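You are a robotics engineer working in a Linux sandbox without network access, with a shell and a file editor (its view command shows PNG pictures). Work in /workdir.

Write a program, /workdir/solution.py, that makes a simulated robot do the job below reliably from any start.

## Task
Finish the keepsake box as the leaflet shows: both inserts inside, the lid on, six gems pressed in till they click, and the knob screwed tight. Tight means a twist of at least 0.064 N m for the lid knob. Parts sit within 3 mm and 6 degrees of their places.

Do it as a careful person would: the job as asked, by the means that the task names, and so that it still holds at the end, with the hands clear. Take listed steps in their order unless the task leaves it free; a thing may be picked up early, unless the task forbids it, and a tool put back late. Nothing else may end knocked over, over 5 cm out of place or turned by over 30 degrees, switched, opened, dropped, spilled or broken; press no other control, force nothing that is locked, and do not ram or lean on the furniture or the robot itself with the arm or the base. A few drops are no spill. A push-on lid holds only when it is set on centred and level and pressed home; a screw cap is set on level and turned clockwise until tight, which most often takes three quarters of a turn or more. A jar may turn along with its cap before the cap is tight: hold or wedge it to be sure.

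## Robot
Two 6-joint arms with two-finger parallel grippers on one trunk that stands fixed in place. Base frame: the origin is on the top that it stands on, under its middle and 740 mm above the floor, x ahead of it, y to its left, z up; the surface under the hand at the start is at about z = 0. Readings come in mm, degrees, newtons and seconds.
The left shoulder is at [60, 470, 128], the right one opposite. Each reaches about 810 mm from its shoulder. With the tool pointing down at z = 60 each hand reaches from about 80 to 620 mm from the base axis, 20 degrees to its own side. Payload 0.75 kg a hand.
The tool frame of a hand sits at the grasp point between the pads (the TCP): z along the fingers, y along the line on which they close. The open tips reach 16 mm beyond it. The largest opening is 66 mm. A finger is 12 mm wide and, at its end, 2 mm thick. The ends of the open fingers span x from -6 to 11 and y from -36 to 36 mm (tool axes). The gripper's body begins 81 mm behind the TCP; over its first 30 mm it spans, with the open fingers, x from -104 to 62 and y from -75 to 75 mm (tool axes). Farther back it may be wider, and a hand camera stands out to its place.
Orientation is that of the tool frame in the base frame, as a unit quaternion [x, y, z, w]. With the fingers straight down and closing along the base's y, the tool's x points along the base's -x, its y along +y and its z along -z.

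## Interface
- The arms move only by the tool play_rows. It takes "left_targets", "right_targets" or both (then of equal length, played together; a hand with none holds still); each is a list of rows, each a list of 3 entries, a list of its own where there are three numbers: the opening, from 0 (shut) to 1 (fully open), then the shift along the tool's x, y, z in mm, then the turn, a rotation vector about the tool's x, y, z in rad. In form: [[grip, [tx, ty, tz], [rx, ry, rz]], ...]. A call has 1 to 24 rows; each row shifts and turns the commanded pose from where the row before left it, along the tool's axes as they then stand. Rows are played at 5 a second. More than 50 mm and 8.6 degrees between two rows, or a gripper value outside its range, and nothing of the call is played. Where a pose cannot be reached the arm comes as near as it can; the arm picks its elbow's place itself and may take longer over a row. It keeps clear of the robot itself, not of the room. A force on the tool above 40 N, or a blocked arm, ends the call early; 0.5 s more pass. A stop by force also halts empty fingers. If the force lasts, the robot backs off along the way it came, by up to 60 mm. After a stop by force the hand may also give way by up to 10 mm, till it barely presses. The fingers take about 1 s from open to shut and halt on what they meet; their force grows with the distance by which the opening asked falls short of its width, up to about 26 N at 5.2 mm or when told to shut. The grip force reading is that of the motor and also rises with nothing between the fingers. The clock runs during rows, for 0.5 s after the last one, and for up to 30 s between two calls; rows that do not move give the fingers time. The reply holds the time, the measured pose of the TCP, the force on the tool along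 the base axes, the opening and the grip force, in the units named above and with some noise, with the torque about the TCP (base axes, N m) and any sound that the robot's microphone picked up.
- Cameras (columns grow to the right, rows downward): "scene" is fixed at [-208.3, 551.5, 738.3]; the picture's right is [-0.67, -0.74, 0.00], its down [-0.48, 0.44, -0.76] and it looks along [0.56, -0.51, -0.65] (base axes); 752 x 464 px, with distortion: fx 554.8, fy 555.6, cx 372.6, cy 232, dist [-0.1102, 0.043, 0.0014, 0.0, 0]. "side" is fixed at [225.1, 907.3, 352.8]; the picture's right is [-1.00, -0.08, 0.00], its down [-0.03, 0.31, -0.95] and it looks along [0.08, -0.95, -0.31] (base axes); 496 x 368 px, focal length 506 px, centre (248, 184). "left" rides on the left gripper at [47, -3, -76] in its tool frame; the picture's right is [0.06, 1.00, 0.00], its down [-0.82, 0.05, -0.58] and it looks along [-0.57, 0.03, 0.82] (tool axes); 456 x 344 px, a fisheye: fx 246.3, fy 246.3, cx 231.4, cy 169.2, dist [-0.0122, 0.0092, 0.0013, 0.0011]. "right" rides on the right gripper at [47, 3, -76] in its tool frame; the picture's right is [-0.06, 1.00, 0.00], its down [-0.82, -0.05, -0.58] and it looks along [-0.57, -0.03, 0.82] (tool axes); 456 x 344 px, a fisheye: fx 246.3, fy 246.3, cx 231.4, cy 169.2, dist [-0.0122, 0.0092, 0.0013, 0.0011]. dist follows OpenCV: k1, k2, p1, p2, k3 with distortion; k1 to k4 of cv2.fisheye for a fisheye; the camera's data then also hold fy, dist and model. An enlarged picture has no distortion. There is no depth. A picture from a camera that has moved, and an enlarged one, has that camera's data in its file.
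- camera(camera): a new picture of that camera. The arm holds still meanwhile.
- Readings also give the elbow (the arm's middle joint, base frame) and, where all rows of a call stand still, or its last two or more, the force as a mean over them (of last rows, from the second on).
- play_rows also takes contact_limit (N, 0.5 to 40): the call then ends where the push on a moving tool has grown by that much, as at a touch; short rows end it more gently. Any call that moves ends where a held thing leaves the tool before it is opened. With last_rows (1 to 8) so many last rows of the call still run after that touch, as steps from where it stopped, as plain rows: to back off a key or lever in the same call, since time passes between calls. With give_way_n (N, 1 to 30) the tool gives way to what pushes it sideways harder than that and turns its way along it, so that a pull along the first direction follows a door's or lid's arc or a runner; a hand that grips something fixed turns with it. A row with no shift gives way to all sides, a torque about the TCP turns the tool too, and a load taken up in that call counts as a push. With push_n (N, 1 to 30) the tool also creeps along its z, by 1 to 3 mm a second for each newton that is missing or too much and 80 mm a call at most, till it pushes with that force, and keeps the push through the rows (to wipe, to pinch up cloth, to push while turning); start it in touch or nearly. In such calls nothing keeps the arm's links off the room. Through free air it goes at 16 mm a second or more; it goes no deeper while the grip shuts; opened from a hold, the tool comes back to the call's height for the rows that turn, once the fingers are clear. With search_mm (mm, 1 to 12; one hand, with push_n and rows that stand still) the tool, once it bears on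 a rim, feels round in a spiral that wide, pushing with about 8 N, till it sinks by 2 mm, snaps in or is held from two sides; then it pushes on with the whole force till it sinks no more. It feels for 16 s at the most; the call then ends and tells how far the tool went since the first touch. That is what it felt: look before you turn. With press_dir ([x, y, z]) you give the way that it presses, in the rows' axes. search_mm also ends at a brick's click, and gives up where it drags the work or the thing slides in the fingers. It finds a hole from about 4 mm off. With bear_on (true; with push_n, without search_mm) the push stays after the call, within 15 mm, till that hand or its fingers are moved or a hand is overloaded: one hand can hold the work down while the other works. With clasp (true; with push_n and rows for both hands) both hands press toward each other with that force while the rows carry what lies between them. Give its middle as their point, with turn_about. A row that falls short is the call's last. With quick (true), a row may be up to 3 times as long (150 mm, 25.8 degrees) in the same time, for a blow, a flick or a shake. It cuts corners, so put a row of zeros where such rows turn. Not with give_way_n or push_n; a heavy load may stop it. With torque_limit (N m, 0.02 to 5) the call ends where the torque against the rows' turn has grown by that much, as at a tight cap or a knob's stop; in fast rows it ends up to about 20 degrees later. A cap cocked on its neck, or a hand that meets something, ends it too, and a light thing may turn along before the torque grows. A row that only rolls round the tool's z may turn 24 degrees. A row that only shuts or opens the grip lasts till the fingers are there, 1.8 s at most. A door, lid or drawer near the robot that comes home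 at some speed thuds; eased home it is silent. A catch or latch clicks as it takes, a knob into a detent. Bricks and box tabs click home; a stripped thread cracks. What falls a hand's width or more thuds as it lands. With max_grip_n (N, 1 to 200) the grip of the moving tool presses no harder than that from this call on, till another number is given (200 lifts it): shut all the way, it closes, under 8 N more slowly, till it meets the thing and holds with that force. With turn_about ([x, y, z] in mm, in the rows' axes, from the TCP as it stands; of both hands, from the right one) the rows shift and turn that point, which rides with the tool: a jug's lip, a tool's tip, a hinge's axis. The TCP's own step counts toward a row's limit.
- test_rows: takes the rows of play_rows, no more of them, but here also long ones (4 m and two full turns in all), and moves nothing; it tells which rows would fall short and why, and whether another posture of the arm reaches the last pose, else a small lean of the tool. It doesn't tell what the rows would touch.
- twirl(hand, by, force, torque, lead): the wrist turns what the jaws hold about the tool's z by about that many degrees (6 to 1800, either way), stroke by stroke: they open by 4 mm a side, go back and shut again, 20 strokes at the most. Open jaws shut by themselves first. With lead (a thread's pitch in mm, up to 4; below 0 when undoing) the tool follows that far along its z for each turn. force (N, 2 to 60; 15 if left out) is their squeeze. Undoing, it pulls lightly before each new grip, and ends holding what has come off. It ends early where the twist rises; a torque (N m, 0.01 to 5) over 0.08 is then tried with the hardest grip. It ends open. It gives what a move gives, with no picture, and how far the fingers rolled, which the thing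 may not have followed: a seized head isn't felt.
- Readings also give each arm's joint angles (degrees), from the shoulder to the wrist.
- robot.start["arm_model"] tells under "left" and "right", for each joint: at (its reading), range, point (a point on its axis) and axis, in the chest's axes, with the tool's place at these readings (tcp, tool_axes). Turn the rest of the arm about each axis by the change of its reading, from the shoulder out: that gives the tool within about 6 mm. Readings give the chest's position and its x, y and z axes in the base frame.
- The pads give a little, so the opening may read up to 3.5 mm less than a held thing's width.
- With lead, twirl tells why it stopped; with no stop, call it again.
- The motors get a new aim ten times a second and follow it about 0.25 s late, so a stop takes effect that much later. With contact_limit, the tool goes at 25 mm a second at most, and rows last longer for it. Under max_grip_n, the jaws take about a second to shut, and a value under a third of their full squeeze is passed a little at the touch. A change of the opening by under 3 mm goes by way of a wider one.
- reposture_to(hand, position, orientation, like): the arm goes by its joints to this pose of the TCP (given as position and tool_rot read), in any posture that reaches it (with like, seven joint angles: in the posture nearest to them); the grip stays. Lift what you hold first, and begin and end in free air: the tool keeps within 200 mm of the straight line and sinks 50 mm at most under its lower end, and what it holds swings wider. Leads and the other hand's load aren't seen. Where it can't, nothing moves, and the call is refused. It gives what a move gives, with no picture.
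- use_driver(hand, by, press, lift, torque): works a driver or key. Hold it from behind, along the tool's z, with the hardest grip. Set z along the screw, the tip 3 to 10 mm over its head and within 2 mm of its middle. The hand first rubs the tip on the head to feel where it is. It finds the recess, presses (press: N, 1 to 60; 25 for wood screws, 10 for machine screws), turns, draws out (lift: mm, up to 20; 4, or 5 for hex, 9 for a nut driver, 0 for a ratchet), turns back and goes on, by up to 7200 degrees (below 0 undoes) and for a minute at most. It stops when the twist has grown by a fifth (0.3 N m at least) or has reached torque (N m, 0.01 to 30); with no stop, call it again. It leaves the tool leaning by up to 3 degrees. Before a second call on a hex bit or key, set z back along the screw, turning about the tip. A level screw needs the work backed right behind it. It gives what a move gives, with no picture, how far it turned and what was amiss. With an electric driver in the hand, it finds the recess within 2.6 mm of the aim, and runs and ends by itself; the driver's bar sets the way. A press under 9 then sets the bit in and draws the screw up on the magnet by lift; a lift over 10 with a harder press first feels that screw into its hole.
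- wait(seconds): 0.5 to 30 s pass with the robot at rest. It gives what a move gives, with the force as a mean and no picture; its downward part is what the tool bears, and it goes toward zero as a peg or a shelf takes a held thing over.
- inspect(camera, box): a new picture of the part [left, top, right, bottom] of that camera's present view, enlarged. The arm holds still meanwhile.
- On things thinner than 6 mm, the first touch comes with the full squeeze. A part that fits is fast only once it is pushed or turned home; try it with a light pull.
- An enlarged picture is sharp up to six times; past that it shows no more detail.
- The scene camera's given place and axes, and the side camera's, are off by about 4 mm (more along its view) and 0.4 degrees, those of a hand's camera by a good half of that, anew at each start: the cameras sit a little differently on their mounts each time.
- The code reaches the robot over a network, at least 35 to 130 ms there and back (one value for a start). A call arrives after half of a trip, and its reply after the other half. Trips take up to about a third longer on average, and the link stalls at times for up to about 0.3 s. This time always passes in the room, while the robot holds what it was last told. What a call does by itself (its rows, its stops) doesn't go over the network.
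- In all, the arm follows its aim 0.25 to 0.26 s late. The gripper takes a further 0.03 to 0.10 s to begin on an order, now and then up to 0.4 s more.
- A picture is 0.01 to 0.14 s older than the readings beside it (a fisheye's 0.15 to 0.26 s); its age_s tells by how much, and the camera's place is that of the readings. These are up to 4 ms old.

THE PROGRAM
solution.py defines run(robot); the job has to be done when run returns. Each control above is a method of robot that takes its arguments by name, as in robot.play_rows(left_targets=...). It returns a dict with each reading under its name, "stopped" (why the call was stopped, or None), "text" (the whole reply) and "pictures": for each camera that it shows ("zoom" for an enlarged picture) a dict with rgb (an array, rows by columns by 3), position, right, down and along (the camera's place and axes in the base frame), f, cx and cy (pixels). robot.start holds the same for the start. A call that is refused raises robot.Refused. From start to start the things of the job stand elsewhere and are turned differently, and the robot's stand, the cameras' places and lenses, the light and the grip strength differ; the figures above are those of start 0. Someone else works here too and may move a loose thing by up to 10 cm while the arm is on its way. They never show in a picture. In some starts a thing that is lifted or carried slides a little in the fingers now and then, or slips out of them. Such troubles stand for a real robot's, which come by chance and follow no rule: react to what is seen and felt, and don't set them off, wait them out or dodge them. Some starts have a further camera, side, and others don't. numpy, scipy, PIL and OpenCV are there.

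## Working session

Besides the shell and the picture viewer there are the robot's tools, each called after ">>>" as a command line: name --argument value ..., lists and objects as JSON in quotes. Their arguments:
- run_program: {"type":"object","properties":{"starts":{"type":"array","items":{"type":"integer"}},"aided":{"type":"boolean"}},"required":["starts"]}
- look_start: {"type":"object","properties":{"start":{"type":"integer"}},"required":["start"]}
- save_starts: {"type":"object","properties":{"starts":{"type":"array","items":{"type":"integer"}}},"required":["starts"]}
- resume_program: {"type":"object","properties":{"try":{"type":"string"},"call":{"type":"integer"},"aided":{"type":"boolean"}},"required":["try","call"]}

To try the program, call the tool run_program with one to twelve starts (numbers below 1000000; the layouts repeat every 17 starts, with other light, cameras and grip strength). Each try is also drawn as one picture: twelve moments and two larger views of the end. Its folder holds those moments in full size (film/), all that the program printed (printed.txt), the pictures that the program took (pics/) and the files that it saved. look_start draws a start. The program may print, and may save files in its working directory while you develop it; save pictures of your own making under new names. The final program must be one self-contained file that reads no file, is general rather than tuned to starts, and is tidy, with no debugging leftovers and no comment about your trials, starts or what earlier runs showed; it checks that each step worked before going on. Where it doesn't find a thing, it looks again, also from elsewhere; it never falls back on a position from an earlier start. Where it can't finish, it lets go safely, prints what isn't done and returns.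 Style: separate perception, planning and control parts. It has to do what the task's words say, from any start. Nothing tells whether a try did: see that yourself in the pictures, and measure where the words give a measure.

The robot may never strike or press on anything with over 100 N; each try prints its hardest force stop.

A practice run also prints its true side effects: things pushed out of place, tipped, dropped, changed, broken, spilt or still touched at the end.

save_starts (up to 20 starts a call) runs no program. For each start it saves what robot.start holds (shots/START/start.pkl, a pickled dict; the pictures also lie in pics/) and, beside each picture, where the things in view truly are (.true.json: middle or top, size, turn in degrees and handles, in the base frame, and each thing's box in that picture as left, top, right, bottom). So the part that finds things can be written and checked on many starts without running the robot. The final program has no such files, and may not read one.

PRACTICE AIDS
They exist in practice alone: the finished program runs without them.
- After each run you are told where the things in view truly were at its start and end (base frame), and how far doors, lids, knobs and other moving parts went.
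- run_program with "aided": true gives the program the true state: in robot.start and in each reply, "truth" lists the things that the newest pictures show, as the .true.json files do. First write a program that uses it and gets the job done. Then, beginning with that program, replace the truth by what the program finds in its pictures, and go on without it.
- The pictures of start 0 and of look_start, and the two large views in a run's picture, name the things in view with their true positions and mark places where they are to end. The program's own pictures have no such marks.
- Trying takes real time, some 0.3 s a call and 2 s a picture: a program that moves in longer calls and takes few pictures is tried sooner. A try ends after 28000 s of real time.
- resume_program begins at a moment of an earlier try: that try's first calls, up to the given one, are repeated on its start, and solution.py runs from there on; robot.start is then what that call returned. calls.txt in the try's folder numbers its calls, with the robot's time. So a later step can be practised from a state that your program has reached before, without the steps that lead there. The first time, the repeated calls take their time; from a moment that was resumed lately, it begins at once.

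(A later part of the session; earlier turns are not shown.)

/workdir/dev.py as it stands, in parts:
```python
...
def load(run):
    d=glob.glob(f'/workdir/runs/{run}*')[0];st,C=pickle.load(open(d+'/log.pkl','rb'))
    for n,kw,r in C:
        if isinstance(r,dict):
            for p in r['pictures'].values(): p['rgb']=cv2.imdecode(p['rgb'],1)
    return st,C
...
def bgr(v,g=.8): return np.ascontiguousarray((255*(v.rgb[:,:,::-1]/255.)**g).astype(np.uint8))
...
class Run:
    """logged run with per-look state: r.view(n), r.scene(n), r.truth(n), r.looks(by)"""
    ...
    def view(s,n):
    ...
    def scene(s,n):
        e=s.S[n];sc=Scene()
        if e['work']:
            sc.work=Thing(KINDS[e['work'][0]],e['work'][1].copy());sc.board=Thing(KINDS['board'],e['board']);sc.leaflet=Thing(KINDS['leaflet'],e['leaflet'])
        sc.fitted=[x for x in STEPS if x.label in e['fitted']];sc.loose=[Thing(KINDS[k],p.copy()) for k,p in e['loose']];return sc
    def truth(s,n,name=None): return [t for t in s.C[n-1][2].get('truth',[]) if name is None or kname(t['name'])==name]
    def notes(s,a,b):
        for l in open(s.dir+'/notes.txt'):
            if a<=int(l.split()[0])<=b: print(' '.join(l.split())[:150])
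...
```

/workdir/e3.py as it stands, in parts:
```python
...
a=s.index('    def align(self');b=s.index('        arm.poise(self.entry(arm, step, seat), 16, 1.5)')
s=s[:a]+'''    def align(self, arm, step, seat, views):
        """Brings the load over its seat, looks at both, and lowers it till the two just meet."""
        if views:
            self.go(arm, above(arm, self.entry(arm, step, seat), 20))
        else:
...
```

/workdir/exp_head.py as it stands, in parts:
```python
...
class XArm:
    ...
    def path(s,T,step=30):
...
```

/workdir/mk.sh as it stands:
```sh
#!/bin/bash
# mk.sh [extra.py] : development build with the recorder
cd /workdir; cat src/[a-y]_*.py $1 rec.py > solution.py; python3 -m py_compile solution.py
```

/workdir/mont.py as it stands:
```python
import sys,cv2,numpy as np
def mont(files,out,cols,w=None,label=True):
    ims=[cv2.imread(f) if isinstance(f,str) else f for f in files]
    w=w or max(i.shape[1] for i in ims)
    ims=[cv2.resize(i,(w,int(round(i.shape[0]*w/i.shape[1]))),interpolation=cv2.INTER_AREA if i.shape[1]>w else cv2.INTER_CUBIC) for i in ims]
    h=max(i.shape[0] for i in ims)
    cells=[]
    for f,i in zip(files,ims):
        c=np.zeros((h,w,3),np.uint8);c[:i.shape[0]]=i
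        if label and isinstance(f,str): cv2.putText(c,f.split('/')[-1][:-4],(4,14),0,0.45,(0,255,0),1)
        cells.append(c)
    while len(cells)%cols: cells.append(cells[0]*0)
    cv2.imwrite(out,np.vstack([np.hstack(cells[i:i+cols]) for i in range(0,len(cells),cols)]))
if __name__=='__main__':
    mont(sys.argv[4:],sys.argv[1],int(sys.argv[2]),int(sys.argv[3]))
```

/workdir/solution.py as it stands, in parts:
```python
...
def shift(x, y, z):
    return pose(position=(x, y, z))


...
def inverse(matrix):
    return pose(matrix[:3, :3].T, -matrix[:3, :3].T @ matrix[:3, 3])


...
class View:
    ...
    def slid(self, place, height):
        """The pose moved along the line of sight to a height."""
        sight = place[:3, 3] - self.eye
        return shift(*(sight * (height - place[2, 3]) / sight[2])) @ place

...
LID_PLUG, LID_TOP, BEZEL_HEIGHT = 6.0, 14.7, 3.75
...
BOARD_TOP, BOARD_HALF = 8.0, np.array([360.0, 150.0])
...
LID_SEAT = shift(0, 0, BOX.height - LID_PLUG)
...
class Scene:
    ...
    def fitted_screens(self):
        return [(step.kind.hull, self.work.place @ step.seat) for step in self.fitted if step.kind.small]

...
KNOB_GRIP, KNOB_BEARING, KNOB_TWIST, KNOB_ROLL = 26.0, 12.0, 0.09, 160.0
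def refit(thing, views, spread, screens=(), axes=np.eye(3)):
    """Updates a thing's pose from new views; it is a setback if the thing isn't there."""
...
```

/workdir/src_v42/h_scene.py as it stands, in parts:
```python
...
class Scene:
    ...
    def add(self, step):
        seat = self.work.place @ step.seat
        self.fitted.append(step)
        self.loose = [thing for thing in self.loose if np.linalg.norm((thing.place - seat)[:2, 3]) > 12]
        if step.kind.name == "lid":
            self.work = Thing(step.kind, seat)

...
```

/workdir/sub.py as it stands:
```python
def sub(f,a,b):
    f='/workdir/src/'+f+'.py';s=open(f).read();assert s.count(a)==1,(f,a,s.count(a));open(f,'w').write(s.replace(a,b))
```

```bash
cd /workdir && cat > t126.py <<'E'
from dev import *
O=sum((pickle.load(open(f'g{p}.pkl','rb')) for p in('025','026','028','035')),[])
K=[o for o in O if o[2]=='knob']
print(np.sort([o[7] for o in K]));print(np.sort([o[7]+o[-1]['seatz'] for o in K]))
G=[o for o in O if o[2]!='knob']
for name,f in(('in hand',lambda o:o[6]<0),('tip press',lambda o:0<=o[6]<4),('caught',lambda o:o[6]>3)):
    X=[o for o in G if f(o)];print(name,len(X),np.percentile([o[7] for o in X],[5,25,50,75,95]),np.percentile([o[7]+o[-1]['seatz'] for o in X],[5,25,50,75,95]))
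E
python3 t126.py
```

```text
[-3.49 -3.46 -3.39 -3.15 -3.14 -2.66 -2.38 -2.32 -2.28 -1.98 -1.9  -1.8  -1.78 -1.75 -1.65 -1.54 -1.43 -1.37 -1.36 -1.29 -1.26 -1.21 -1.09 -1.08 -1.01 -0.92 -0.77 -0.74
 -0.73 -0.66 -0.4  -0.38 -0.21  0.02  0.15  0.2   0.3   0.35  0.71  1.46  1.8   4.67]
[-1.85 -1.72 -1.54 -1.33 -1.32 -1.22 -1.12 -1.1  -1.04 -0.91 -0.81 -0.77 -0.74 -0.73 -0.73 -0.64 -0.62 -0.6  -0.58 -0.58 -0.52 -0.5  -0.3  -0.27 -0.26 -0.22 -0.2  -0.19
 -0.18 -0.13 -0.04  0.02  0.08  0.39  0.44  0.62  0.85  0.9   0.94  1.38  3.53  4.92]
in hand 104 [-0.78 -0.33  0.21  0.93  2.01] [-1.31 -0.36  0.25  0.95  2.13]
tip press 133 [-1.05 -0.22  0.77  1.51  2.23] [-0.84  0.41  1.47  2.36  3.56]
caught 18 [-1.01  0.04  0.97  1.5   3.02] [0.48 1.46 3.19 3.51 3.73]
```

```bash
cd /workdir && export OMP_NUM_THREADS=1 && python3 - <<'E'
from sub import sub
sub('p_job','''KNOB_GRIP, KNOB_BEARING, KNOB_TWIST, KNOB_ROLL = 26.0, 12.0, 0.09, 160.0
''','''KNOB_GRIP, KNOB_BEARING, KNOB_TWIST, KNOB_ROLL = 26.0, 12.0, 0.09, 160.0
# A gem's near wall mirrors the ground, so its outline lies this much too far from the hand's camera
GLOSS = {"oval gem": 0.8, "square gem": 0.4, "round gem": 0.8}
''')
sub('p_job','''        load.hold = inverse(load.part.place) @ arm.tool
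''','''        load.hold = inverse(load.part.place) @ arm.tool @ shift(-GLOSS.get(load.part.kind.name, 0), 0, 0)
''')
sub('p_job','''        """Adds a view past the load to the others and updates the work's pose from them."""
''','''        """Adds a view past the load to the others and updates the work's pose from them.

        How high a small load hangs is known only from the arm, so its seat is put at the height that the arm expects.
        """
''')
sub('p_job','''        refit(work, views + [view], spread, self.scene.fitted_screens())
''','''        refit(work, views + [view], spread, self.scene.fitted_screens())
        if part.kind.small:
            work.place = view.slid(work.place @ seat, BOARD_TOP + LID_SEAT[2, 3] + LID_TOP) @ inverse(seat)
''')
E
./mk.sh && python3 undef.py solution.py | grep -v "unused local"
```

```text
unused globals set()
unused methods []
unused attrs set()
```

>>> run_program --starts '[422,426,303,371,344,330,203,188,194,151]' --aided true

```text
start 422: the program ran to its end; ended at 1675 s after 682 calls; force stops 0; side effects: none; picture: runs/043_start422/film.png
truly, at the start (base frame, mm): ring insert middle [246.0, 221.0, 20.0], turned -60.0 degrees; earring insert middle [286.0, 49.0, 19.0], turned 73.0 degrees; keepsake box lid middle [332.0, 353.0, 20.0], turned 176.0 degrees; oval gem middle [455.0, -72.0, 14.0], turned 64.0 degrees; oval gem middle [301.0, -261.0, 14.0], turned -79.0 degrees; square gem middle [189.0, -337.0, 6.0], turned -107.0 degrees; square gem middle [458.0, -116.0, 14.0], turned -133.0 degrees; round gem middle [174.0, -22.0, 6.0], turned 103.0 degrees; round gem middle [416.0, -382.0, 6.0], turned 117.0 degrees; lid knob middle [224.0, -217.0, 22.0], turned -86.0 degrees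; keepsake box middle [370.0, 37.0, 28.0], turned -90.0 degrees; keepsake box project board middle [350.0, 37.0, 4.0], turned -90.0 degrees; yellow oval gem middle [320.0, -173.0, 14.0], turned -70.0 degrees; red square gem middle [265.0, -228.0, 14.0], turned -70.0 degrees; keepsake box leaflet middle [600.0, 37.0, 133.0], turned -90.0 degrees
truly, at the end (base frame, mm): ring insert middle [371.0, 85.0, 26.0], turned -90.0 degrees; earring insert middle [370.0, -18.0, 25.0], turned 90.0 degrees; keepsake box lid middle [370.0, 34.0, 54.0], turned 90.0 degrees; oval gem middle [370.0, 70.0, 64.0], turned 88.0 degrees; oval gem middle [369.0, -2.0, 64.0], turned 92.0 degrees; square gem middle [369.0, -28.0, 64.0], turned -91.0 degrees; square gem middle [370.0, 96.0, 64.0], turned 180.0 degrees; round gem middle [371.0, 121.0, 64.0], turned -150.0 degrees; round gem middle [369.0, -53.0, 64.0], turned 180.0 degrees; lid knob middle [370.0, 34.0, 71.0], turned -59.0 degrees; red square gem middle [265.0, -228.0, 14.0], turned -70.0 degrees; pink t-shirt middle [326.0, 576.0, 32.0], its own corners (two of the hem, then the upper outer ends) [[241.0, 562.0, 2.0], [318.0, 580.0, 1.0], [374.0, 478.0, 1.0], [269.0, 650.0, 1.0]], the middle of its top edge [416.0, 549.0, 2.0], 20% lying open; yellow oval gem middle [320.0, -173.0, 14.0], turned -70.0 degrees; keepsake box project board middle [350.0, 37.0, 4.0], turned -90.0 degrees; keepsake box middle [370.0, 34.0, 28.0], turned -90.0 degrees
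The keepsake box is finished.

start 426: the program ran to its end; ended at 1578 s after 647 calls; force stops 0; side effects: none; picture: runs/043_start426/film.png
truly, at the start (base frame, mm): ring insert middle [278.0, 351.0, 20.0], turned 105.0 degrees; earring insert middle [167.0, -109.0, 16.0], turned 33.0 degrees; keepsake box lid middle [499.0, 360.0, 20.0], turned -1.0 degrees; oval gem middle [435.0, 14.0, 14.0], turned -30.0 degrees; oval gem middle [465.0, -88.0, 14.0], turned -12.0 degrees; square gem middle [294.0, -3.0, 14.0], turned 54.0 degrees; square gem middle [348.0, -74.0, 14.0], turned 145.0 degrees; round gem middle [239.0, 81.0, 14.0], turned 105.0 degrees; round gem middle [484.0, -263.0, 14.0], turned 2.0 degrees; lid knob middle [227.0, -10.0, 22.0], turned -21.0 degrees; yellow oval gem middle [320.0, -123.0, 14.0], turned -70.0 degrees; red square gem middle [265.0, -178.0, 14.0], turned -70.0 degrees; keepsake box middle [370.0, 87.0, 28.0], turned -90.0 degrees; keepsake box project board middle [350.0, 87.0, 4.0], turned -90.0 degrees; keepsake box leaflet middle [600.0, 87.0, 133.0], turned -90.0 degrees; pink t-shirt middle [326.0, 627.0, 32.0], its own corners (two of the hem, then the upper outer ends) [[240.0, 612.0, 2.0], [317.0, 631.0, 1.0], [374.0, 528.0, 1.0], [269.0, 700.0, 1.0]], the middle of its top edge [415.0, 599.0, 2.0], 20% lying open
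truly, at the end (base frame, mm): ring insert middle [376.0, 138.0, 26.0], turned 90.0 degrees; earring insert middle [374.0, 35.0, 25.0], turned -90.0 degrees; keepsake box lid middle [375.0, 86.0, 54.0], turned -91.0 degrees; oval gem middle [375.0, 122.0, 64.0], turned 90.0 degrees; oval gem middle [375.0, 50.0, 64.0], turned 86.0 degrees; square gem middle [376.0, 148.0, 64.0], turned -3.0 degrees; square gem middle [374.0, 24.0, 64.0], turned 89.0 degrees; round gem middle [376.0, 173.0, 64.0], turned 102.0 degrees; round gem middle [374.0, -1.0, 64.0], turned -106.0 degrees; lid knob middle [375.0, 86.0, 71.0], turned -6.0 degrees; red square gem middle [265.0, -178.0, 14.0], turned -70.0 degrees; pink t-shirt middle [326.0, 627.0, 32.0], its own corners (two of the hem, then the upper outer ends) [[240.0, 612.0, 2.0], [317.0, 631.0, 1.0], [374.0, 528.0, 1.0], [269.0, 700.0, 1.0]], the middle of its top edge [415.0, 599.0, 2.0], 20% lying open; yellow oval gem middle [320.0, -123.0, 14.0], turned -70.0 degrees; keepsake box middle [375.0, 86.0, 28.0], turned -91.0 degrees; keepsake box project board middle [350.0, 87.0, 4.0], turned -90.0 degrees
The keepsake box is finished.

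start 303: the program ran to its end; ended at 1646 s after 677 calls; force stops 0; side effects: none; picture: runs/043_start303/film.png
truly, at the start (base frame, mm): ring insert middle [246.0, 221.0, 20.0], turned -60.0 degrees; earring insert middle [286.0, 49.0, 19.0], turned 73.0 degrees; keepsake box lid middle [332.0, 353.0, 20.0], turned 176.0 degrees; oval gem middle [455.0, -72.0, 14.0], turned 64.0 degrees; oval gem middle [301.0, -261.0, 14.0], turned -79.0 degrees; square gem middle [189.0, -337.0, 6.0], turned -107.0 degrees; square gem middle [458.0, -116.0, 14.0], turned -133.0 degrees; round gem middle [174.0, -22.0, 6.0], turned 103.0 degrees; round gem middle [416.0, -382.0, 6.0], turned 117.0 degrees; lid knob middle [224.0, -217.0, 22.0], turned -86.0 degrees; yellow oval gem middle [320.0, -173.0, 14.0], turned -70.0 degrees; red square gem middle [265.0, -228.0, 14.0], turned -70.0 degrees; keepsake box middle [370.0, 37.0, 28.0], turned -90.0 degrees; keepsake box project board middle [350.0, 37.0, 4.0], turned -90.0 degrees; keepsake box leaflet middle [600.0, 37.0, 133.0], turned -90.0 degrees
truly, at the end (base frame, mm): ring insert middle [368.0, 88.0, 26.0], turned -90.0 degrees; earring insert middle [369.0, -16.0, 25.0], turned 90.0 degrees; keepsake box lid middle [368.0, 36.0, 54.0], turned 90.0 degrees; oval gem middle [368.0, 72.0, 64.0], turned 91.0 degrees; oval gem middle [368.0, 0.0, 64.0], turned -91.0 degrees; square gem middle [368.0, -26.0, 64.0], turned -90.0 degrees; square gem middle [368.0, 98.0, 64.0], turned -179.0 degrees; round gem middle [367.0, 123.0, 64.0], turned 89.0 degrees; round gem middle [368.0, -51.0, 64.0], turned -180.0 degrees; lid knob middle [368.0, 36.0, 71.0], turned -105.0 degrees;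 red square gem middle [265.0, -228.0, 14.0], turned -70.0 degrees; pink t-shirt middle [326.0, 576.0, 32.0], its own corners (two of the hem, then the upper outer ends) [[241.0, 562.0, 2.0], [318.0, 580.0, 1.0], [374.0, 478.0, 1.0], [269.0, 650.0, 1.0]], the middle of its top edge [416.0, 549.0, 2.0], 20% lying open; yellow oval gem middle [320.0, -173.0, 14.0], turned -70.0 degrees; keepsake box middle [368.0, 36.0, 28.0], turned -90.0 degrees; keepsake box project board middle [350.0, 37.0, 4.0], turned -90.0 degrees
The keepsake box is finished.

start 371: the program ran to its end; ended at 1820 s after 746 calls; force stops 0; side effects: none; picture: runs/043_start371/film.png
truly, at the start (base frame, mm): ring insert middle [246.0, 221.0, 20.0], turned -60.0 degrees; earring insert middle [286.0, 49.0, 19.0], turned 73.0 degrees; keepsake box lid middle [332.0, 353.0, 20.0], turned 176.0 degrees; oval gem middle [455.0, -72.0, 14.0], turned 64.0 degrees; oval gem middle [301.0, -261.0, 14.0], turned -79.0 degrees; square gem middle [190.0, -337.0, 6.0], turned -107.0 degrees; square gem middle [458.0, -116.0, 14.0], turned -133.0 degrees; round gem middle [174.0, -22.0, 6.0], turned 103.0 degrees; round gem middle [416.0, -382.0, 6.0], turned 118.0 degrees; lid knob middle [224.0, -217.0, 22.0], turned -86.0 degrees; keepsake box middle [370.0, 37.0, 28.0], turned -90.0 degrees; keepsake box project board middle [350.0, 37.0, 4.0], turned -90.0 degrees; yellow oval gem middle [320.0, -173.0, 14.0], turned -70.0 degrees; red square gem middle [265.0, -228.0, 14.0], turned -70.0 degrees; keepsake box leaflet middle [600.0, 37.0, 133.0], turned -90.0 degrees
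truly, at the end (base frame, mm): ring insert middle [365.0, 94.0, 26.0], turned -90.0 degrees; earring insert middle [366.0, -8.0, 25.0], turned 90.0 degrees; keepsake box lid middle [365.0, 43.0, 54.0], turned 90.0 degrees; oval gem middle [365.0, 79.0, 64.0], turned 92.0 degrees; oval gem middle [364.0, 7.0, 64.0], turned -90.0 degrees; square gem middle [364.0, -19.0, 64.0], turned -90.0 degrees; square gem middle [365.0, 105.0, 64.0], turned -91.0 degrees; round gem middle [365.0, 130.0, 64.0], turned -179.0 degrees; round gem middle [364.0, -44.0, 64.0], turned -180.0 degrees; lid knob middle [365.0, 43.0, 71.0], turned -144.0 degrees; pink t-shirt middle [326.0, 577.0, 32.0], its own corners (two of the hem, then the upper outer ends) [[240.0, 562.0, 2.0], [318.0, 581.0, 1.0], [374.0, 478.0, 1.0], [269.0, 650.0, 1.0]], the middle of its top edge [415.0, 549.0, 2.0], 20% lying open; red square gem middle [265.0, -228.0, 14.0], turned -70.0 degrees; yellow oval gem middle [320.0, -173.0, 14.0], turned -70.0 degrees; keepsake box middle [365.0, 43.0, 28.0], turned -90.0 degrees; keepsake box project board middle [350.0, 37.0, 4.0], turned -90.0 degrees
The keepsake box is finished.

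start 344: the program ran to its end; ended at 1581 s after 639 calls; force stops 0; side effects: none; picture: runs/043_start344/film.png
truly, at the start (base frame, mm): ring insert middle [285.0, 319.0, 20.0], turned 148.0 degrees; earring insert middle [420.0, -400.0, 11.0], turned -49.0 degrees; keepsake box lid middle [269.0, 129.0, 20.0], turned 88.0 degrees; oval gem middle [292.0, 2.0, 14.0], turned 89.0 degrees; oval gem middle [227.0, -193.0, 14.0], turned 178.0 degrees; square gem middle [446.0, -67.0, 14.0], turned 139.0 degrees; square gem middle [205.0, 27.0, 14.0], turned 59.0 degrees; round gem middle [291.0, -394.0, 6.0], turned -90.0 degrees; round gem middle [259.0, -340.0, 6.0], turned 52.0 degrees; lid knob middle [219.0, -310.0, 22.0], turned -105.0 degrees; keepsake box middle [370.0, 37.0, 28.0], turned -90.0 degrees; yellow oval gem middle [320.0, -173.0, 14.0], turned -70.0 degrees; keepsake box project board middle [350.0, 37.0, 4.0], turned -90.0 degrees; red square gem middle [265.0, -228.0, 14.0], turned -70.0 degrees; keepsake box leaflet middle [605.0, 12.0, 133.0], turned -90.0 degrees
truly, at the end (base frame, mm): ring insert middle [371.0, 89.0, 26.0], turned 90.0 degrees; earring insert middle [369.0, -14.0, 25.0], turned 89.0 degrees; keepsake box lid middle [369.0, 38.0, 54.0], turned 90.0 degrees; oval gem middle [370.0, 74.0, 64.0], turned 90.0 degrees; oval gem middle [369.0, 2.0, 64.0], turned -89.0 degrees; square gem middle [370.0, 100.0, 64.0], turned -1.0 degrees; square gem middle [369.0, -24.0, 64.0], turned 89.0 degrees; round gem middle [369.0, -49.0, 64.0], turned -28.0 degrees; round gem middle [370.0, 125.0, 64.0], turned -56.0 degrees; lid knob middle [369.0, 38.0, 71.0], turned -134.0 degrees; red square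 gem middle [265.0, -228.0, 14.0], turned -70.0 degrees; pink t-shirt middle [326.0, 576.0, 32.0], its own corners (two of the hem, then the upper outer ends) [[241.0, 562.0, 2.0], [318.0, 580.0, 1.0], [374.0, 478.0, 1.0], [269.0, 650.0, 1.0]], the middle of its top edge [416.0, 549.0, 2.0], 20% lying open; yellow oval gem middle [320.0, -173.0, 14.0], turned -70.0 degrees; keepsake box middle [369.0, 38.0, 28.0], turned -90.0 degrees; keepsake box project board middle [350.0, 37.0, 4.0], turned -90.0 degrees
The keepsake box is finished.

start 330: the program ran to its end; ended at 1329 s after 570 calls; force stops 0; side effects: none; picture: runs/043_start330/film.png
truly, at the start (base frame, mm): ring insert middle [206.0, 394.0, 20.0], turned 38.0 degrees; earring insert middle [188.0, -282.0, 18.0], turned -139.0 degrees; keepsake box lid middle [354.0, 370.0, 20.0], turned -77.0 degrees; oval gem middle [155.0, 43.0, 14.0], turned 65.0 degrees; oval gem middle [247.0, -22.0, 14.0], turned -111.0 degrees; square gem middle [171.0, -202.0, 14.0], turned -30.0 degrees; square gem middle [197.0, 167.0, 14.0], turned 166.0 degrees; round gem middle [444.0, -251.0, 14.0], turned -178.0 degrees; round gem middle [254.0, 55.0, 14.0], turned 19.0 degrees; lid knob middle [344.0, -151.0, 22.0], turned -166.0 degrees; pink t-shirt middle [276.0, 626.0, 32.0], its own corners (two of the hem, then the upper outer ends) [[191.0, 612.0, 2.0], [268.0, 630.0, 1.0], [324.0, 528.0, 1.0], [219.0, 700.0, 1.0]], the middle of its top edge [366.0, 599.0, 2.0], 20% lying open; red square gem middle [215.0, -178.0, 14.0], turned -70.0 degrees; yellow oval gem middle [270.0, -123.0, 14.0], turned -70.0 degrees
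truly, at the end (base frame, mm): ring insert middle [323.0, 139.0, 26.0], turned -90.0 degrees; earring insert middle [322.0, 37.0, 25.0], turned 89.0 degrees; keepsake box lid middle [322.0, 89.0, 54.0], turned -91.0 degrees; oval gem middle [321.0, 53.0, 64.0], turned 88.0 degrees; oval gem middle [322.0, 125.0, 64.0], turned -90.0 degrees; square gem middle [321.0, 27.0, 64.0], turned -1.0 degrees; square gem middle [323.0, 151.0, 64.0], turned 179.0 degrees; round gem middle [321.0, 2.0, 64.0], turned -135.0 degrees; round gem middle [323.0, 176.0, 64.0], turned -45.0 degrees; lid knob middle [322.0, 89.0, 71.0], turned 149.0 degrees; pink t-shirt middle [276.0, 626.0, 32.0], its own corners (two of the hem, then the upper outer ends) [[191.0, 612.0, 2.0], [268.0, 630.0, 1.0], [324.0, 528.0, 1.0], [219.0, 700.0, 1.0]], the middle of its top edge [366.0, 599.0, 2.0], 20% lying open; red square gem middle [215.0, -178.0, 14.0], turned -70.0 degrees; yellow oval gem middle [270.0, -123.0, 14.0], turned -70.0 degrees; keepsake box middle [322.0, 88.0, 28.0], turned -91.0 degrees; keepsake box project board middle [300.0, 87.0, 4.0], turned -90.0 degrees
The keepsake box is finished.

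start 203: the program ran to its end; ended at 2740 s after 1097 calls; force stops 0; side effects: none; picture: runs/043_start203/film.png
truly, at the start (base frame, mm): ring insert middle [167.0, 255.0, 20.0], turned -97.0 degrees; earring insert middle [356.0, -94.0, 19.0], turned -173.0 degrees; keepsake box lid middle [233.0, 397.0, 20.0], turned -153.0 degrees; oval gem middle [265.0, 97.0, 14.0], turned 17.0 degrees; oval gem middle [457.0, -202.0, 11.0], turned -123.0 degrees; square gem middle [428.0, 1.0, 14.0], turned 113.0 degrees; square gem middle [162.0, -16.0, 14.0], turned -39.0 degrees; round gem middle [392.0, -335.0, 6.0], turned -48.0 degrees; round gem middle [367.0, -291.0, 6.0], turned 180.0 degrees; lid knob middle [488.0, -153.0, 14.0], turned 173.0 degrees; keepsake box middle [320.0, 87.0, 28.0], turned -90.0 degrees; yellow oval gem middle [270.0, -123.0, 14.0], turned -70.0 degrees; keepsake box project board middle [300.0, 87.0, 4.0], turned -90.0 degrees; red square gem middle [215.0, -178.0, 14.0], turned -70.0 degrees; keepsake box leaflet middle [552.0, 109.0, 133.0], turned -90.0 degrees
truly, at the end (base frame, mm): ring insert middle [326.0, 136.0, 26.0], turned -91.0 degrees; earring insert middle [324.0, 32.0, 25.0], turned -91.0 degrees; keepsake box lid middle [325.0, 84.0, 54.0], turned 89.0 degrees; oval gem middle [324.0, 48.0, 64.0], turned 91.0 degrees; oval gem middle [459.0, -202.0, 11.0], turned -128.0 degrees; square gem middle [325.0, 146.0, 64.0], turned 89.0 degrees; square gem middle [324.0, 22.0, 64.0], turned -91.0 degrees; round gem middle [323.0, -3.0, 64.0], turned 12.0 degrees; round gem middle [326.0, 171.0, 64.0], turned 118.0 degrees; lid knob middle [325.0, 84.0, 71.0], turned 80.0 degrees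; pink t-shirt middle [276.0, 627.0, 32.0], its own corners (two of the hem, then the upper outer ends) [[190.0, 612.0, 2.0], [267.0, 631.0, 1.0], [324.0, 528.0, 1.0], [219.0, 700.0, 1.0]], the middle of its top edge [365.0, 599.0, 2.0], 20% lying open; red square gem middle [215.0, -178.0, 14.0], turned -70.0 degrees; yellow oval gem middle [270.0, -123.0, 14.0], turned -70.0 degrees; keepsake box middle [324.0, 84.0, 28.0], turned -91.0 degrees; keepsake box project board middle [300.0, 87.0, 4.0], turned -90.0 degrees
Fitting the left oval gem: the oval gem slipped out of the fingers.
Fitting the left oval gem: the oval gem slipped in the fingers.
Fitting the left oval gem: the oval gem slipped out of the fingers.
Fitting the left oval gem: the oval gem slipped out of the fingers.
Fitting the left oval gem: the gem doesn't click.
Fitting the left oval gem: the gem doesn't click.
Fitting the left oval gem: the gem doesn't click.
Not done: the left oval gem.

start 188: the program ran to its end; ended at 1555 s after 641 calls; force stops 0; side effects: none; picture: runs/043_start188/film.png
truly, at the start (base frame, mm): ring insert middle [278.0, 351.0, 20.0], turned 105.0 degrees; earring insert middle [167.0, -109.0, 16.0], turned 33.0 degrees; keepsake box lid middle [499.0, 360.0, 20.0], turned -1.0 degrees; oval gem middle [435.0, 14.0, 14.0], turned -30.0 degrees; oval gem middle [465.0, -88.0, 14.0], turned -12.0 degrees; square gem middle [294.0, -3.0, 14.0], turned 54.0 degrees; square gem middle [348.0, -74.0, 14.0], turned 145.0 degrees; round gem middle [239.0, 81.0, 14.0], turned 105.0 degrees; round gem middle [484.0, -263.0, 14.0], turned 2.0 degrees; lid knob middle [227.0, -10.0, 22.0], turned -21.0 degrees; yellow oval gem middle [320.0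, -123.0, 14.0], turned -70.0 degrees; red square gem middle [265.0, -178.0, 14.0], turned -70.0 degrees; keepsake box middle [370.0, 87.0, 28.0], turned -90.0 degrees; keepsake box project board middle [350.0, 87.0, 4.0], turned -90.0 degrees; keepsake box leaflet middle [600.0, 87.0, 133.0], turned -90.0 degrees
truly, at the end (base frame, mm): ring insert middle [376.0, 138.0, 26.0], turned 89.0 degrees; earring insert middle [374.0, 35.0, 25.0], turned -91.0 degrees; keepsake box lid middle [374.0, 86.0, 54.0], turned -91.0 degrees; oval gem middle [375.0, 122.0, 64.0], turned 90.0 degrees; oval gem middle [373.0, 50.0, 64.0], turned 89.0 degrees; square gem middle [376.0, 148.0, 64.0], turned -2.0 degrees; square gem middle [373.0, 24.0, 64.0], turned 89.0 degrees; round gem middle [377.0, 173.0, 64.0], turned 105.0 degrees; round gem middle [372.0, -1.0, 64.0], turned -119.0 degrees; lid knob middle [374.0, 86.0, 71.0], turned -8.0 degrees; red square gem middle [265.0, -178.0, 14.0], turned -70.0 degrees; pink t-shirt middle [326.0, 627.0, 32.0], its own corners (two of the hem, then the upper outer ends) [[240.0, 612.0, 2.0], [317.0, 631.0, 1.0], [374.0, 528.0, 1.0], [269.0, 700.0, 1.0]], the middle of its top edge [415.0, 599.0, 2.0], 20% lying open; yellow oval gem middle [320.0, -123.0, 14.0], turned -70.0 degrees; keepsake box middle [375.0, 86.0, 28.0], turned -91.0 degrees; keepsake box project board middle [350.0, 87.0, 4.0], turned -90.0 degrees
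The keepsake box is finished.

start 194: the program ran to its end; ended at 1702 s after 690 calls; force stops 0; side effects: none; picture: runs/043_start194/film.png
truly, at the start (base frame, mm): ring insert middle [206.0, 394.0, 20.0], turned 38.0 degrees; earring insert middle [188.0, -282.0, 18.0], turned -139.0 degrees; keepsake box lid middle [354.0, 370.0, 20.0], turned -77.0 degrees; oval gem middle [155.0, 43.0, 14.0], turned 65.0 degrees; oval gem middle [247.0, -22.0, 14.0], turned -111.0 degrees; square gem middle [171.0, -202.0, 14.0], turned -30.0 degrees; square gem middle [197.0, 167.0, 14.0], turned 166.0 degrees; round gem middle [444.0, -251.0, 14.0], turned -178.0 degrees; round gem middle [254.0, 55.0, 14.0], turned 20.0 degrees; lid knob middle [344.0, -151.0, 22.0], turned -165.0 degrees; keepsake box middle [320.0, 87.0, 28.0], turned -90.0 degrees; keepsake box project board middle [300.0, 87.0, 4.0], turned -90.0 degrees; yellow oval gem middle [270.0, -123.0, 14.0], turned -70.0 degrees; red square gem middle [215.0, -178.0, 14.0], turned -70.0 degrees; keepsake box leaflet middle [556.0, 90.0, 133.0], turned -89.0 degrees; pink t-shirt middle [276.0, 627.0, 32.0], its own corners (two of the hem, then the upper outer ends) [[190.0, 612.0, 2.0], [267.0, 631.0, 1.0], [324.0, 528.0, 1.0], [219.0, 700.0, 1.0]], the middle of its top edge [365.0, 599.0, 2.0], 20% lying open
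truly, at the end (base frame, mm): ring insert middle [321.0, 127.0, 26.0], turned -87.0 degrees; earring insert middle [324.0, 26.0, 25.0], turned 93.0 degrees; keepsake box lid middle [323.0, 77.0, 54.0], turned -87.0 degrees; oval gem middle [324.0, 41.0, 64.0], turned 94.0 degrees; oval gem middle [321.0, 113.0, 64.0], turned -87.0 degrees; square gem middle [326.0, 15.0, 64.0], turned 2.0 degrees; square gem middle [320.0, 139.0, 64.0], turned -177.0 degrees; round gem middle [327.0, -10.0, 64.0], turned -121.0 degrees; round gem middle [319.0, 164.0, 64.0], turned -36.0 degrees; lid knob middle [323.0, 77.0, 71.0], turned 168.0 degrees; pink t-shirt middle [276.0, 627.0, 32.0], its own corners (two of the hem, then the upper outer ends) [[190.0, 612.0, 2.0], [267.0, 631.0, 1.0], [324.0, 528.0, 1.0], [219.0, 700.0, 1.0]], the middle of its top edge [365.0, 599.0, 2.0], 20% lying open; red square gem middle [215.0, -178.0, 14.0], turned -70.0 degrees; yellow oval gem middle [270.0, -123.0, 14.0], turned -70.0 degrees; keepsake box project board middle [300.0, 87.0, 4.0], turned -90.0 degrees; keepsake box middle [322.0, 77.0, 28.0], turned -87.0 degrees
Fitting the earring insert: the earring insert isn't in its seat.
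Fitting the earring insert: the fingers missed the earring insert.
Fitting the left square gem: the square gem isn't where it was.
The keepsake box is finished.

start 151: the program ran to its end; ended at 1399 s after 564 calls; force stops 0; side effects: none; picture: runs/043_start151/film.png
truly, at the start (base frame, mm): ring insert middle [265.0, 349.0, 20.0], turned 88.0 degrees; earring insert middle [299.0, -256.0, 19.0], turned 25.0 degrees; keepsake box lid middle [386.0, 327.0, 20.0], turned -94.0 degrees; oval gem middle [180.0, -32.0, 14.0], turned 140.0 degrees; oval gem middle [158.0, -314.0, 6.0], turned 40.0 degrees; square gem middle [422.0, 58.0, 14.0], turned 83.0 degrees; square gem middle [232.0, 121.0, 14.0], turned -74.0 degrees; round gem middle [372.0, 164.0, 14.0], turned -167.0 degrees; round gem middle [223.0, -5.0, 14.0], turned -137.0 degrees; lid knob middle [423.0, 23.0, 22.0], turned -5.0 degrees; keepsake box middle [320.0, 87.0, 28.0], turned -90.0 degrees; yellow oval gem middle [270.0, -123.0, 14.0], turned -70.0 degrees; keepsake box project board middle [300.0, 87.0, 4.0], turned -90.0 degrees; red square gem middle [215.0, -178.0, 14.0], turned -70.0 degrees; keepsake box leaflet middle [561.0, 39.0, 133.0], turned -89.0 degrees; pink t-shirt middle [276.0, 627.0, 32.0], its own corners (two of the hem, then the upper outer ends) [[190.0, 612.0, 2.0], [267.0, 631.0, 1.0], [324.0, 528.0, 1.0], [219.0, 700.0, 1.0]], the middle of its top edge [365.0, 599.0, 2.0], 20% lying open
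truly, at the end (base frame, mm): ring insert middle [314.0, 143.0, 26.0], turned 90.0 degrees; earring insert middle [314.0, 39.0, 25.0], turned 90.0 degrees; keepsake box lid middle [313.0, 91.0, 54.0], turned -90.0 degrees; oval gem middle [313.0, 127.0, 64.0], turned -91.0 degrees; oval gem middle [313.0, 55.0, 64.0], turned 89.0 degrees; square gem middle [313.0, 29.0, 64.0], turned 89.0 degrees; square gem middle [313.0, 153.0, 64.0], turned -90.0 degrees; round gem middle [313.0, 178.0, 64.0], turned 117.0 degrees; round gem middle [313.0, 4.0, 64.0], turned -132.0 degrees; lid knob middle [313.0, 91.0, 71.0], turned -7.0 degrees; pink t-shirt middle [276.0, 627.0, 32.0], its own corners (two of the hem, then the upper outer ends) [[190.0, 612.0, 2.0], [267.0, 631.0, 1.0], [324.0, 528.0, 1.0], [219.0, 700.0, 1.0]], the middle of its top edge [365.0, 599.0, 2.0], 20% lying open; red square gem middle [215.0, -178.0, 14.0], turned -70.0 degrees; yellow oval gem middle [270.0, -123.0, 14.0], turned -70.0 degrees; keepsake box middle [313.0, 91.0, 28.0], turned -90.0 degrees; keepsake box project board middle [300.0, 87.0, 4.0], turned -90.0 degrees
The keepsake box is finished.
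```

```bash
cd /workdir; awk '/PLAN the left oval/{f=1} /PLAN the right oval/{f=0} f' runs/043_start203/notes.txt | grep -v "poised\|route\|found\|side\| fit \|pressed" | tr -s ' ' | cut -c1-175
```

```text
152 PLAN the left oval gem left 270 -15 False 9.61 [250.65 93.89 8. ] 0.00
163 lowered [-0.98 -0.03 -1.05 0.49 0.12 0.36]
164 gripped 25.50 27.00
166 hold [-1.06 -0.12 -0.78 0.77 0.8 -0.83] 25.50
167 REPLY left None stopped in row 10 (left hand): the held thing left the tool; the commanded pose is now the measured one []
167 SETBACK the left oval gem the oval gem slipped out of the fingers
191 work 0.87 0.82 [329.87 83.95 42.49] 89.35
197 tie [0.9 0.94] [1.55 0.55 1.81] [3.36 1.38 1.24]
197 SEATED? the left oval gem False [231.0, 96.0, 16.0] 133 -170.00
199 examine oval gem left [0.44 0.64 0.33] [ 0.18 179.75 92.96]
213 lies [240.83 97.65 16. ] 92.96 94.46
213 PLAN the left oval gem left 90 93 False 23.37 [257.07 93.89 16. ] 90.00
229 lowered [ 0.07 -1.6 -0.36 -0.37 -0.1 -0.28]
230 gripped 25.50 27.00
232 hold [ 1.23 0.55 -0.43 0.68 -0.28 -1.83] 25.50
239 set down [ 1.17 3.24 -1.19 0.26 0.24 0.24]
243 examine oval gem left [0.36 0.37 0.63] [ 0.09 179.93 90.88]
246 lies [251.87 96.27 16. ] 90.88 -92.27
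246 PLAN the left oval gem left 270 -51 False 15.23 [249.78 94.39 9.17] 9.00
255 lowered [ 0.4 -0.16 -0.59 0.18 0.1 -0.07]
256 gripped 25.50 27.00
258 hold [ 2.45 -0.17 -0.72 -0.04 -3.05 -0.48] 25.50
259 SETBACK the left oval gem the oval gem slipped in the fingers
266 set down [-0.52 -2.76 0.79 0.02 -0.35 -0.48]
290 work 0.85 0.80 [330.25 85.06 42.59] -90.55
295 tie [0.9 0.93] [ 1.36 -0.79 1.57] [3.17 0.1 1.29]
295 SEATED? the left oval gem False [244.0, 97.0, 16.0] 133 92.00
297 examine oval gem left [0.43 0.46 0.41] [ 0.02 179.99 91.89]
301 lies [253.19 100.73 16. ] 91.89 170.95
301 PLAN the left oval gem left 90 93 False 23.21 [257.07 93.89 16. ] 90.00
313 lowered [ 0.21 -1.46 0.42 -0.19 -0.24 -0.11]
314 gripped 25.50 27.00
316 hold [ 2.22 -0.4 0.83 0.26 0.6 -0.05] 25.50
322 set down [1.48 0.65 0.38 0.15 0.49 0.06]
326 examine oval gem left [0.93 0.94 0.48] [ 0.02 179.98 98.26]
329 lies [263.11 95.35 14.42] 179.98 104.48
329 PLAN the left oval gem left 90 -141 False 30.27 [227.49 108.41 17.28] 99.00
338 lowered [-0.69 -0.89 0.7 -0.3 0.41 0.84]
339 gripped 25.50 27.00
341 hold [ 1.69 0.12 0.96 -0.55 3.58 0.42] 25.50
344 REPLY left None stopped in row 6 (left hand): the held thing left the tool; the commanded pose is now the measured one []
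344 SETBACK the left oval gem the oval gem slipped out of the fingers
367 work 0.86 0.82 [330.51 84.46 42.6 ] 89.45
372 tie [0.9 0.93] [ 0.91 -0.2 1.68] [2.81 0.33 1.28]
372 SEATED? the left oval gem False [284.0, 80.0, 14.0] 180 -180.00
375 examine oval gem left [0.44 0.51 0.25] [ 0.06 179.95 86.49]
379 lies [290.67 80.48 14.42] 179.95 59.72
379 PLAN the left oval gem left 90 -141 False 32.50 [227.49 108.41 17.28] 99.00
388 lowered [-0.17 -1.31 0.03 0.03 -0.06 -0.54]
389 gripped 25.50 27.00
391 hold [ 0.94 0.14 0.13 0.14 3.91 -1.03] 25.50
392 REPLY left None stopped in row 6 (left hand): the held thing left the tool; the commanded pose is now the measured one []
392 SETBACK the left oval gem the oval gem slipped out of the fingers
416 work 0.87 0.81 [330.77 83.98 42.29] 89.38
422 tie [0.9 0.94] [1. 0.23 1.88] [2.51 0.97 1.21]
422 SEATED? the left oval gem False [213.0, 219.0, 16.0] 133 97.00
424 examine oval gem left [0.44 0.49 0.46] [ 0.23 179.68 89.27]
439 lies [222.96 220.15 14.42] 0.23 26.57
439 PLAN the left oval gem left 0 0 True 3.56 [332.24 120.29 58.86] 0.72
447 lowered [-0.36 -1.18 -0.09 -0.14 0.15 0.05]
448 gripped 15.90 16.00
450 hold [-1.22 -0.35 -0.07 0.04 0.3 -0.55] 15.90
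452 hold [-1.25 -0.26 -0.08 0.11 0.67 -0.88] 15.90
455 hold [-1.32 -0.29 -0.07 0.18 1.19 -1.22] 15.90
463 entry [-0.22 0.05 -0.53 -0.04 -0.01 -0.01]
464 down [ 0.58 -0.89 3.01 0.08 0.1 -0.01]
471 tie [0.84 0.92] [-0.8 -0.57 1.79] [ 0.37 -0.64 0.32]
471 SEATED? the left oval gem True [324.0, 118.0, 65.0] 133 78.00
482 tip press [-1.77 -2.64 0.07 -0.29 -0.16 -0.2 ] 0
483 SETBACK the left oval gem the gem doesn't click
505 work 0.81 0.71 [329.82 85.12 42.37] 89.42
510 tie [0.9 0.87] [1.21 0.2 1.07] [2.58 1.62 1.16]
510 seated oval gem [0.64 0.46 0.51 0.6 0.67 0.66] 4.8873483e-09
510 SEATED? the left oval gem True [323.0, 121.0, 63.0] 179 83.00
523 tip press [ 2.05 -2.64 0.47 -0.1 0.16 0.09] 0
524 SETBACK the left oval gem the gem doesn't click
547 work 0.81 0.73 [330.23 84.55 42.79] 89.37
552 tie [0.92 0.93] [ 1.38 -0.15 1.85] [ 2.3 -0.32 0.27]
552 seated oval gem [0.93 0.69 0.6 0.67 0.75 0.62 0.53] 3.0088299e-09
552 SEATED? the left oval gem True [323.0, 120.0, 63.0] 180 85.00
563 tip press [ 2.41 -1.91 0.02 0.12 0.1 -0.19] 0
564 SETBACK the left oval gem the gem doesn't click
566 examine oval gem left [0.96 0.59] [ 0.11 121.48]
566 lies [331.39 120.19 64.79] 0.11 -3.23
```

```bash
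cd /workdir && export OMP_NUM_THREADS=1 && cat > t127.py <<'E'
from dev import *
import collections
N=collections.Counter();S=collections.defaultdict(list);T=collections.defaultdict(collections.Counter)
for d in sorted(glob.glob('runs/0[234]*')):
    if not os.path.exists(d+'/notes.txt') or int(d[5:8])<21 or d[5:8] in('022','023','041'): continue
    L=[l.split() for l in open(d+'/notes.txt')];key=None
    for w in L:
        if w[1]=='PLAN':
            i=[k for k,x in enumerate(w) if x in('True','False')][0];name=w[i-5] if w[i-4]=='gem' else w[3];key=(name,'long' if name=='oval' and int(w[i-2])%180 else '', 'final' if w[i]=='True' else 'stop');lean=w[i-1]
        if w[1]=='gripped' and key and not (len(w)>3 and w[3]=='23.20' and key[0]=='knob' and N[d,'knobgrip']): N[key]+=1;N[d,'knobgrip']+=key[0]=='knob' and key[2]=='final'
        if w[1]=='SETBACK' and 'slipped' in w: S[key].append(d[5:8]+'/'+d[-3:]+':'+lean)
    if os.path.exists(d+'/log.pkl'):
        st,C=pickle.load(open(d+'/log.pkl','rb'));seen=set()
        for n,kw,r in C:
            if isinstance(r,dict):
                for t in r.get('truth',[]):
                    if t['name'] in('oval gem','square gem','round gem','lid knob') and t['centre'][2]<24 and r['left_grip_width']>40 and r['right_grip_width']>40:
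                        seen.add((t['name'],int(round(t['tilt']/5)*5),int(t['centre'][0]//15),int(t['centre'][1]//15)))
        for nm,tl,_,_ in seen: T[nm][tl]+=1
for k in sorted(k for k in N if len(k)==3): print(k,N[k],S[k])
for k,v in T.items(): print(k,sorted(v.items()))
E
python3 t127.py; sed -i 's/0\[23\]\*/043*/; s/<24/<40/' t121.py; python3 t121.py | grep -v ", 0) after" ; for s in 422 426 303 371 344 330 203 188 194 151; do grep "SEATED?" runs/043_start$s/notes.txt | grep gem | awk '$(NF-1)>3' | sed "s/^/$s /"; done
```

```text
043_start203 482 left oval before ([-1, 1, 11], -12, 133) after ([0, 1, 9], -7, 179) click ['0']
043_start203 523 left oval before ([0, 1, 9], -7, 179) after ([0, 1, 9], -5, 180) click ['0']
043_start203 563 left oval before ([0, 1, 9], -5, 180) after ([1, 1, 9], -5, 180) click ['0']
043_start371 377 left square before ([0, -2, 11], 1, 18) after ([0, 0, 10], 0, 0) click ['1']
043_start426 308 right oval before ([0, -1, 11], -4, 10) after ([0, 0, 10], -3, 0) click ['1']
Counter({('press', 'oval'): 22, 'oval': 20, 'square': 20, 'round': 20, ('press', 'square'): 17, ('press', 'round'): 16})
426 298 SEATED? the right oval gem True [375.0, 50.0, 65.0] 10 86.00
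371 365 SEATED? the left square gem True [371.0, 99.0, 65.0] 18 -89.00
203 197 SEATED? the left oval gem False [231.0, 96.0, 16.0] 133 -170.00
203 295 SEATED? the left oval gem False [244.0, 97.0, 16.0] 133 92.00
203 372 SEATED? the left oval gem False [284.0, 80.0, 14.0] 180 -180.00
203 422 SEATED? the left oval gem False [213.0, 219.0, 16.0] 133 97.00
203 471 SEATED? the left oval gem True [324.0, 118.0, 65.0] 133 78.00
203 510 SEATED? the left oval gem True [323.0, 121.0, 63.0] 179 83.00
203 552 SEATED? the left oval gem True [323.0, 120.0, 63.0] 180 85.00Traceback (most recent call last):
  File "/workdir/t127.py", line 17, in <module>
    if t['name'] in('oval gem','square gem','round gem','lid knob') and t['centre'][2]<24 and r['left_grip_width']>40 and r['right_grip_width']>40:
                                                                                              ~^^^^^^^^^^^^^^^^^^^
KeyError: 'left_grip_width'
```

```bash
cd /workdir && export OMP_NUM_THREADS=1 && sed -i "s/ and r\['left_grip_width'\]>40 and r\['right_grip_width'\]>40/ and min(r.get('left_grip_width',66),r.get('right_grip_width',66))>40/" t127.py && python3 t127.py
```

```text
('earring', '', 'final') 79 []
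('earring', '', 'stop') 1 []
('knob', '', 'final') 78 ['021/117:0', '024/143:0', '028/190:0', '028/190:0', '028/203:0']
('knob', '', 'stop') 51 []
('lid', '', 'final') 83 ['025/149:0', '025/149:0', '025/149:0', '026/186:0', '028/190:0', '028/205:0', '035/344:0', '035/344:0']
('oval', '', 'final') 157 []
('oval', '', 'stop') 77 []
('oval', 'long', 'stop') 53 ['021/118:-15', '021/118:-57', '024/145:3', '028/193:-57', '043/203:-15', '043/203:-51', '043/203:-141', '043/203:-141']
('ring', '', 'final') 79 []
('ring', '', 'stop') 3 []
('round', '', 'final') 151 []
('round', '', 'stop') 69 ['024/141:-147', '028/192:21', '038/413:21']
('square', '', 'final') 152 []
('square', '', 'stop') 80 ['025/149:51']
lid knob [(0, 131), (75, 4), (90, 2), (180, 1)]
square gem [(0, 225), (90, 11), (180, 7)]
round gem [(0, 210), (90, 13), (180, 12)]
oval gem [(0, 252), (25, 1), (30, 12), (90, 17), (135, 4), (180, 8)]
```

```bash
cd /workdir && export OMP_NUM_THREADS=1 && rm -f v/a.png; python3 - <<'E'
from dev import *
ims=[]
for name,ns in(('043_start203',[166,232,258,316,341,391,199,297,424]),):
    r=Run(name)
    for n in ns:
        im=bgr(r.view(n));cv2.putText(im,str(n),(4,30),0,1,(0,255,0),2);ims.append(im)
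        if r.S[n]['by']=='pick':
            print(n,[(k,round(r.C[k-1][2]['time'],1),r.C[k-1][2].get('left_grip_width'),r.C[k-1][2].get('left_grip_force')) for k in range(n-2,n+5)],[(t['centre'],t['yaw'],t['tilt']) for t in r.truth(n,'oval gem')])
r=Run('043_start203');r.notes(196,213);r.notes(422,439)
for n in [k for k in r.S if 424<k<440 and r.S[k]['by']=='examine']:
    im=bgr(r.view(n));cv2.putText(im,str(n),(4,30),0,1,(0,255,0),2);ims.append(im)
mont(ims,'v/a.png',6,260)
E
```

```text
Traceback (most recent call last):
  File "<stdin>", line 8, in <module>
KeyError: 'time'
```

View /workdir/v/a.png

```text
The path /workdir/v/a.png does not exist. Please provide a valid path.
```

```bash
cd /workdir && export OMP_NUM_THREADS=1 && rm -f v/a.png; python3 - <<'E'
from dev import *
ims=[]
for name,ns in(('043_start203',[166,232,258,316,341,391,199,297,424]),):
    r=Run(name)
    for n in ns:
        im=bgr(r.view(n));cv2.putText(im,str(n),(4,30),0,1,(0,255,0),2);ims.append(im)
        if r.S[n]['by']=='pick':
            print(n,[(k,r.C[k-1][2].get('time'),r.C[k-1][2].get('left_grip_width'),r.C[k-1][2].get('left_grip_force')) for k in range(n-2,n+4) if k!=n],[(t['centre'],t['yaw'],t['tilt']) for t in r.truth(n,'oval gem')])
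r=Run('043_start203');r.notes(199,213);r.notes(424,439)
for n in [k for k in r.S if 424<k<440 and r.S[k]['by']=='examine']:
    im=bgr(r.view(n));cv2.putText(im,str(n),(4,30),0,1,(0,255,0),2);ims.append(im)
mont(ims,'v/a.png',6,260)
E
```

```text
166 [(164, 386.4, 25.5, 26.9), (165, 388.6, 25.5, 27.0), (167, 391.1, 0.0, 15.9), (168, 392.9, 0.0, 16.1), (169, 398.4, 66.0, 0.0)] [([264.0, 102.0, 50.0], 18.0, 2), ([458.0, -202.0, 11.0], -124.0, 30)]
232 [(230, 566.9, 25.5, 27.1), (231, 569.1, 25.5, 26.3), (233, 574.6, 25.5, 26.6), (234, 578.6, 25.5, 26.5), (235, 582.6, 25.5, 27.3)] [([229.0, 102.0, 50.0], -175.0, 134), ([458.0, -202.0, 11.0], -124.0, 30)]
258 [(256, 635.7, 25.5, 27.3), (257, 637.9, 25.5, 27.2), (259, 643.4, 14.6, 26.6), (260, 645.2, 14.6, 26.7), (261, 650.6, 14.6, 26.9)] [([244.0, 96.0, 50.0], 7.0, 133), ([458.0, -202.0, 11.0], -124.0, 30)]
316 [(314, 788.9, 25.5, 27.0), (315, 791.3, 25.5, 27.1), (317, 796.8, 25.5, 26.5), (318, 798.8, 25.5, 26.6), (319, 802.8, 25.5, 26.6)] [([243.0, 102.0, 50.0], 91.0, 135), ([458.0, -202.0, 11.0], -124.0, 30)]
341 [(339, 854.9, 25.5, 26.7), (340, 857.3, 25.5, 26.8), (342, 862.9, 25.5, 26.8), (343, 868.2, 25.5, 26.8), (344, 869.8, 0.0, 17.9)] [([255.0, 100.0, 50.0], -177.0, 180), ([458.0, -202.0, 11.0], -124.0, 30)]
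391 [(389, 999.7, 25.5, 26.9), (390, 1001.9, 25.5, 26.9), (392, 1003.9, 0.0, 15.9), (393, 1005.7, 0.0, 15.9), (394, 1011.1, 66.0, 0.0)] [([283.0, 83.0, 48.0], -179.0, 180), ([458.0, -202.0, 11.0], -124.0, 30)]
199 examine oval gem left [0.44 0.64 0.33] [ 0.18 179.75 92.96]
202 side left [0.78 0.88 0.88]
207 side left [0.91 1.05 1.09]
213 side right [1.1 1.24 1.26]
213 lies [240.83 97.65 16. ] 92.96 94.46
213 PLAN the left oval gem left 90 93 False 23.37 [257.07 93.89 16. ] 90.00
424 examine oval gem left [0.44 0.49 0.46] [ 0.23 179.68 89.27]
429 side right [0.86 0.89 0.77]
434 side left [1.18 1.15 1.17]
439 side left [1.4 1.37 1.3 ]
439 lies [222.96 220.15 14.42] 0.23 26.57
439 PLAN the left oval gem left 0 0 True 3.56 [332.24 120.29 58.86] 0.72
```

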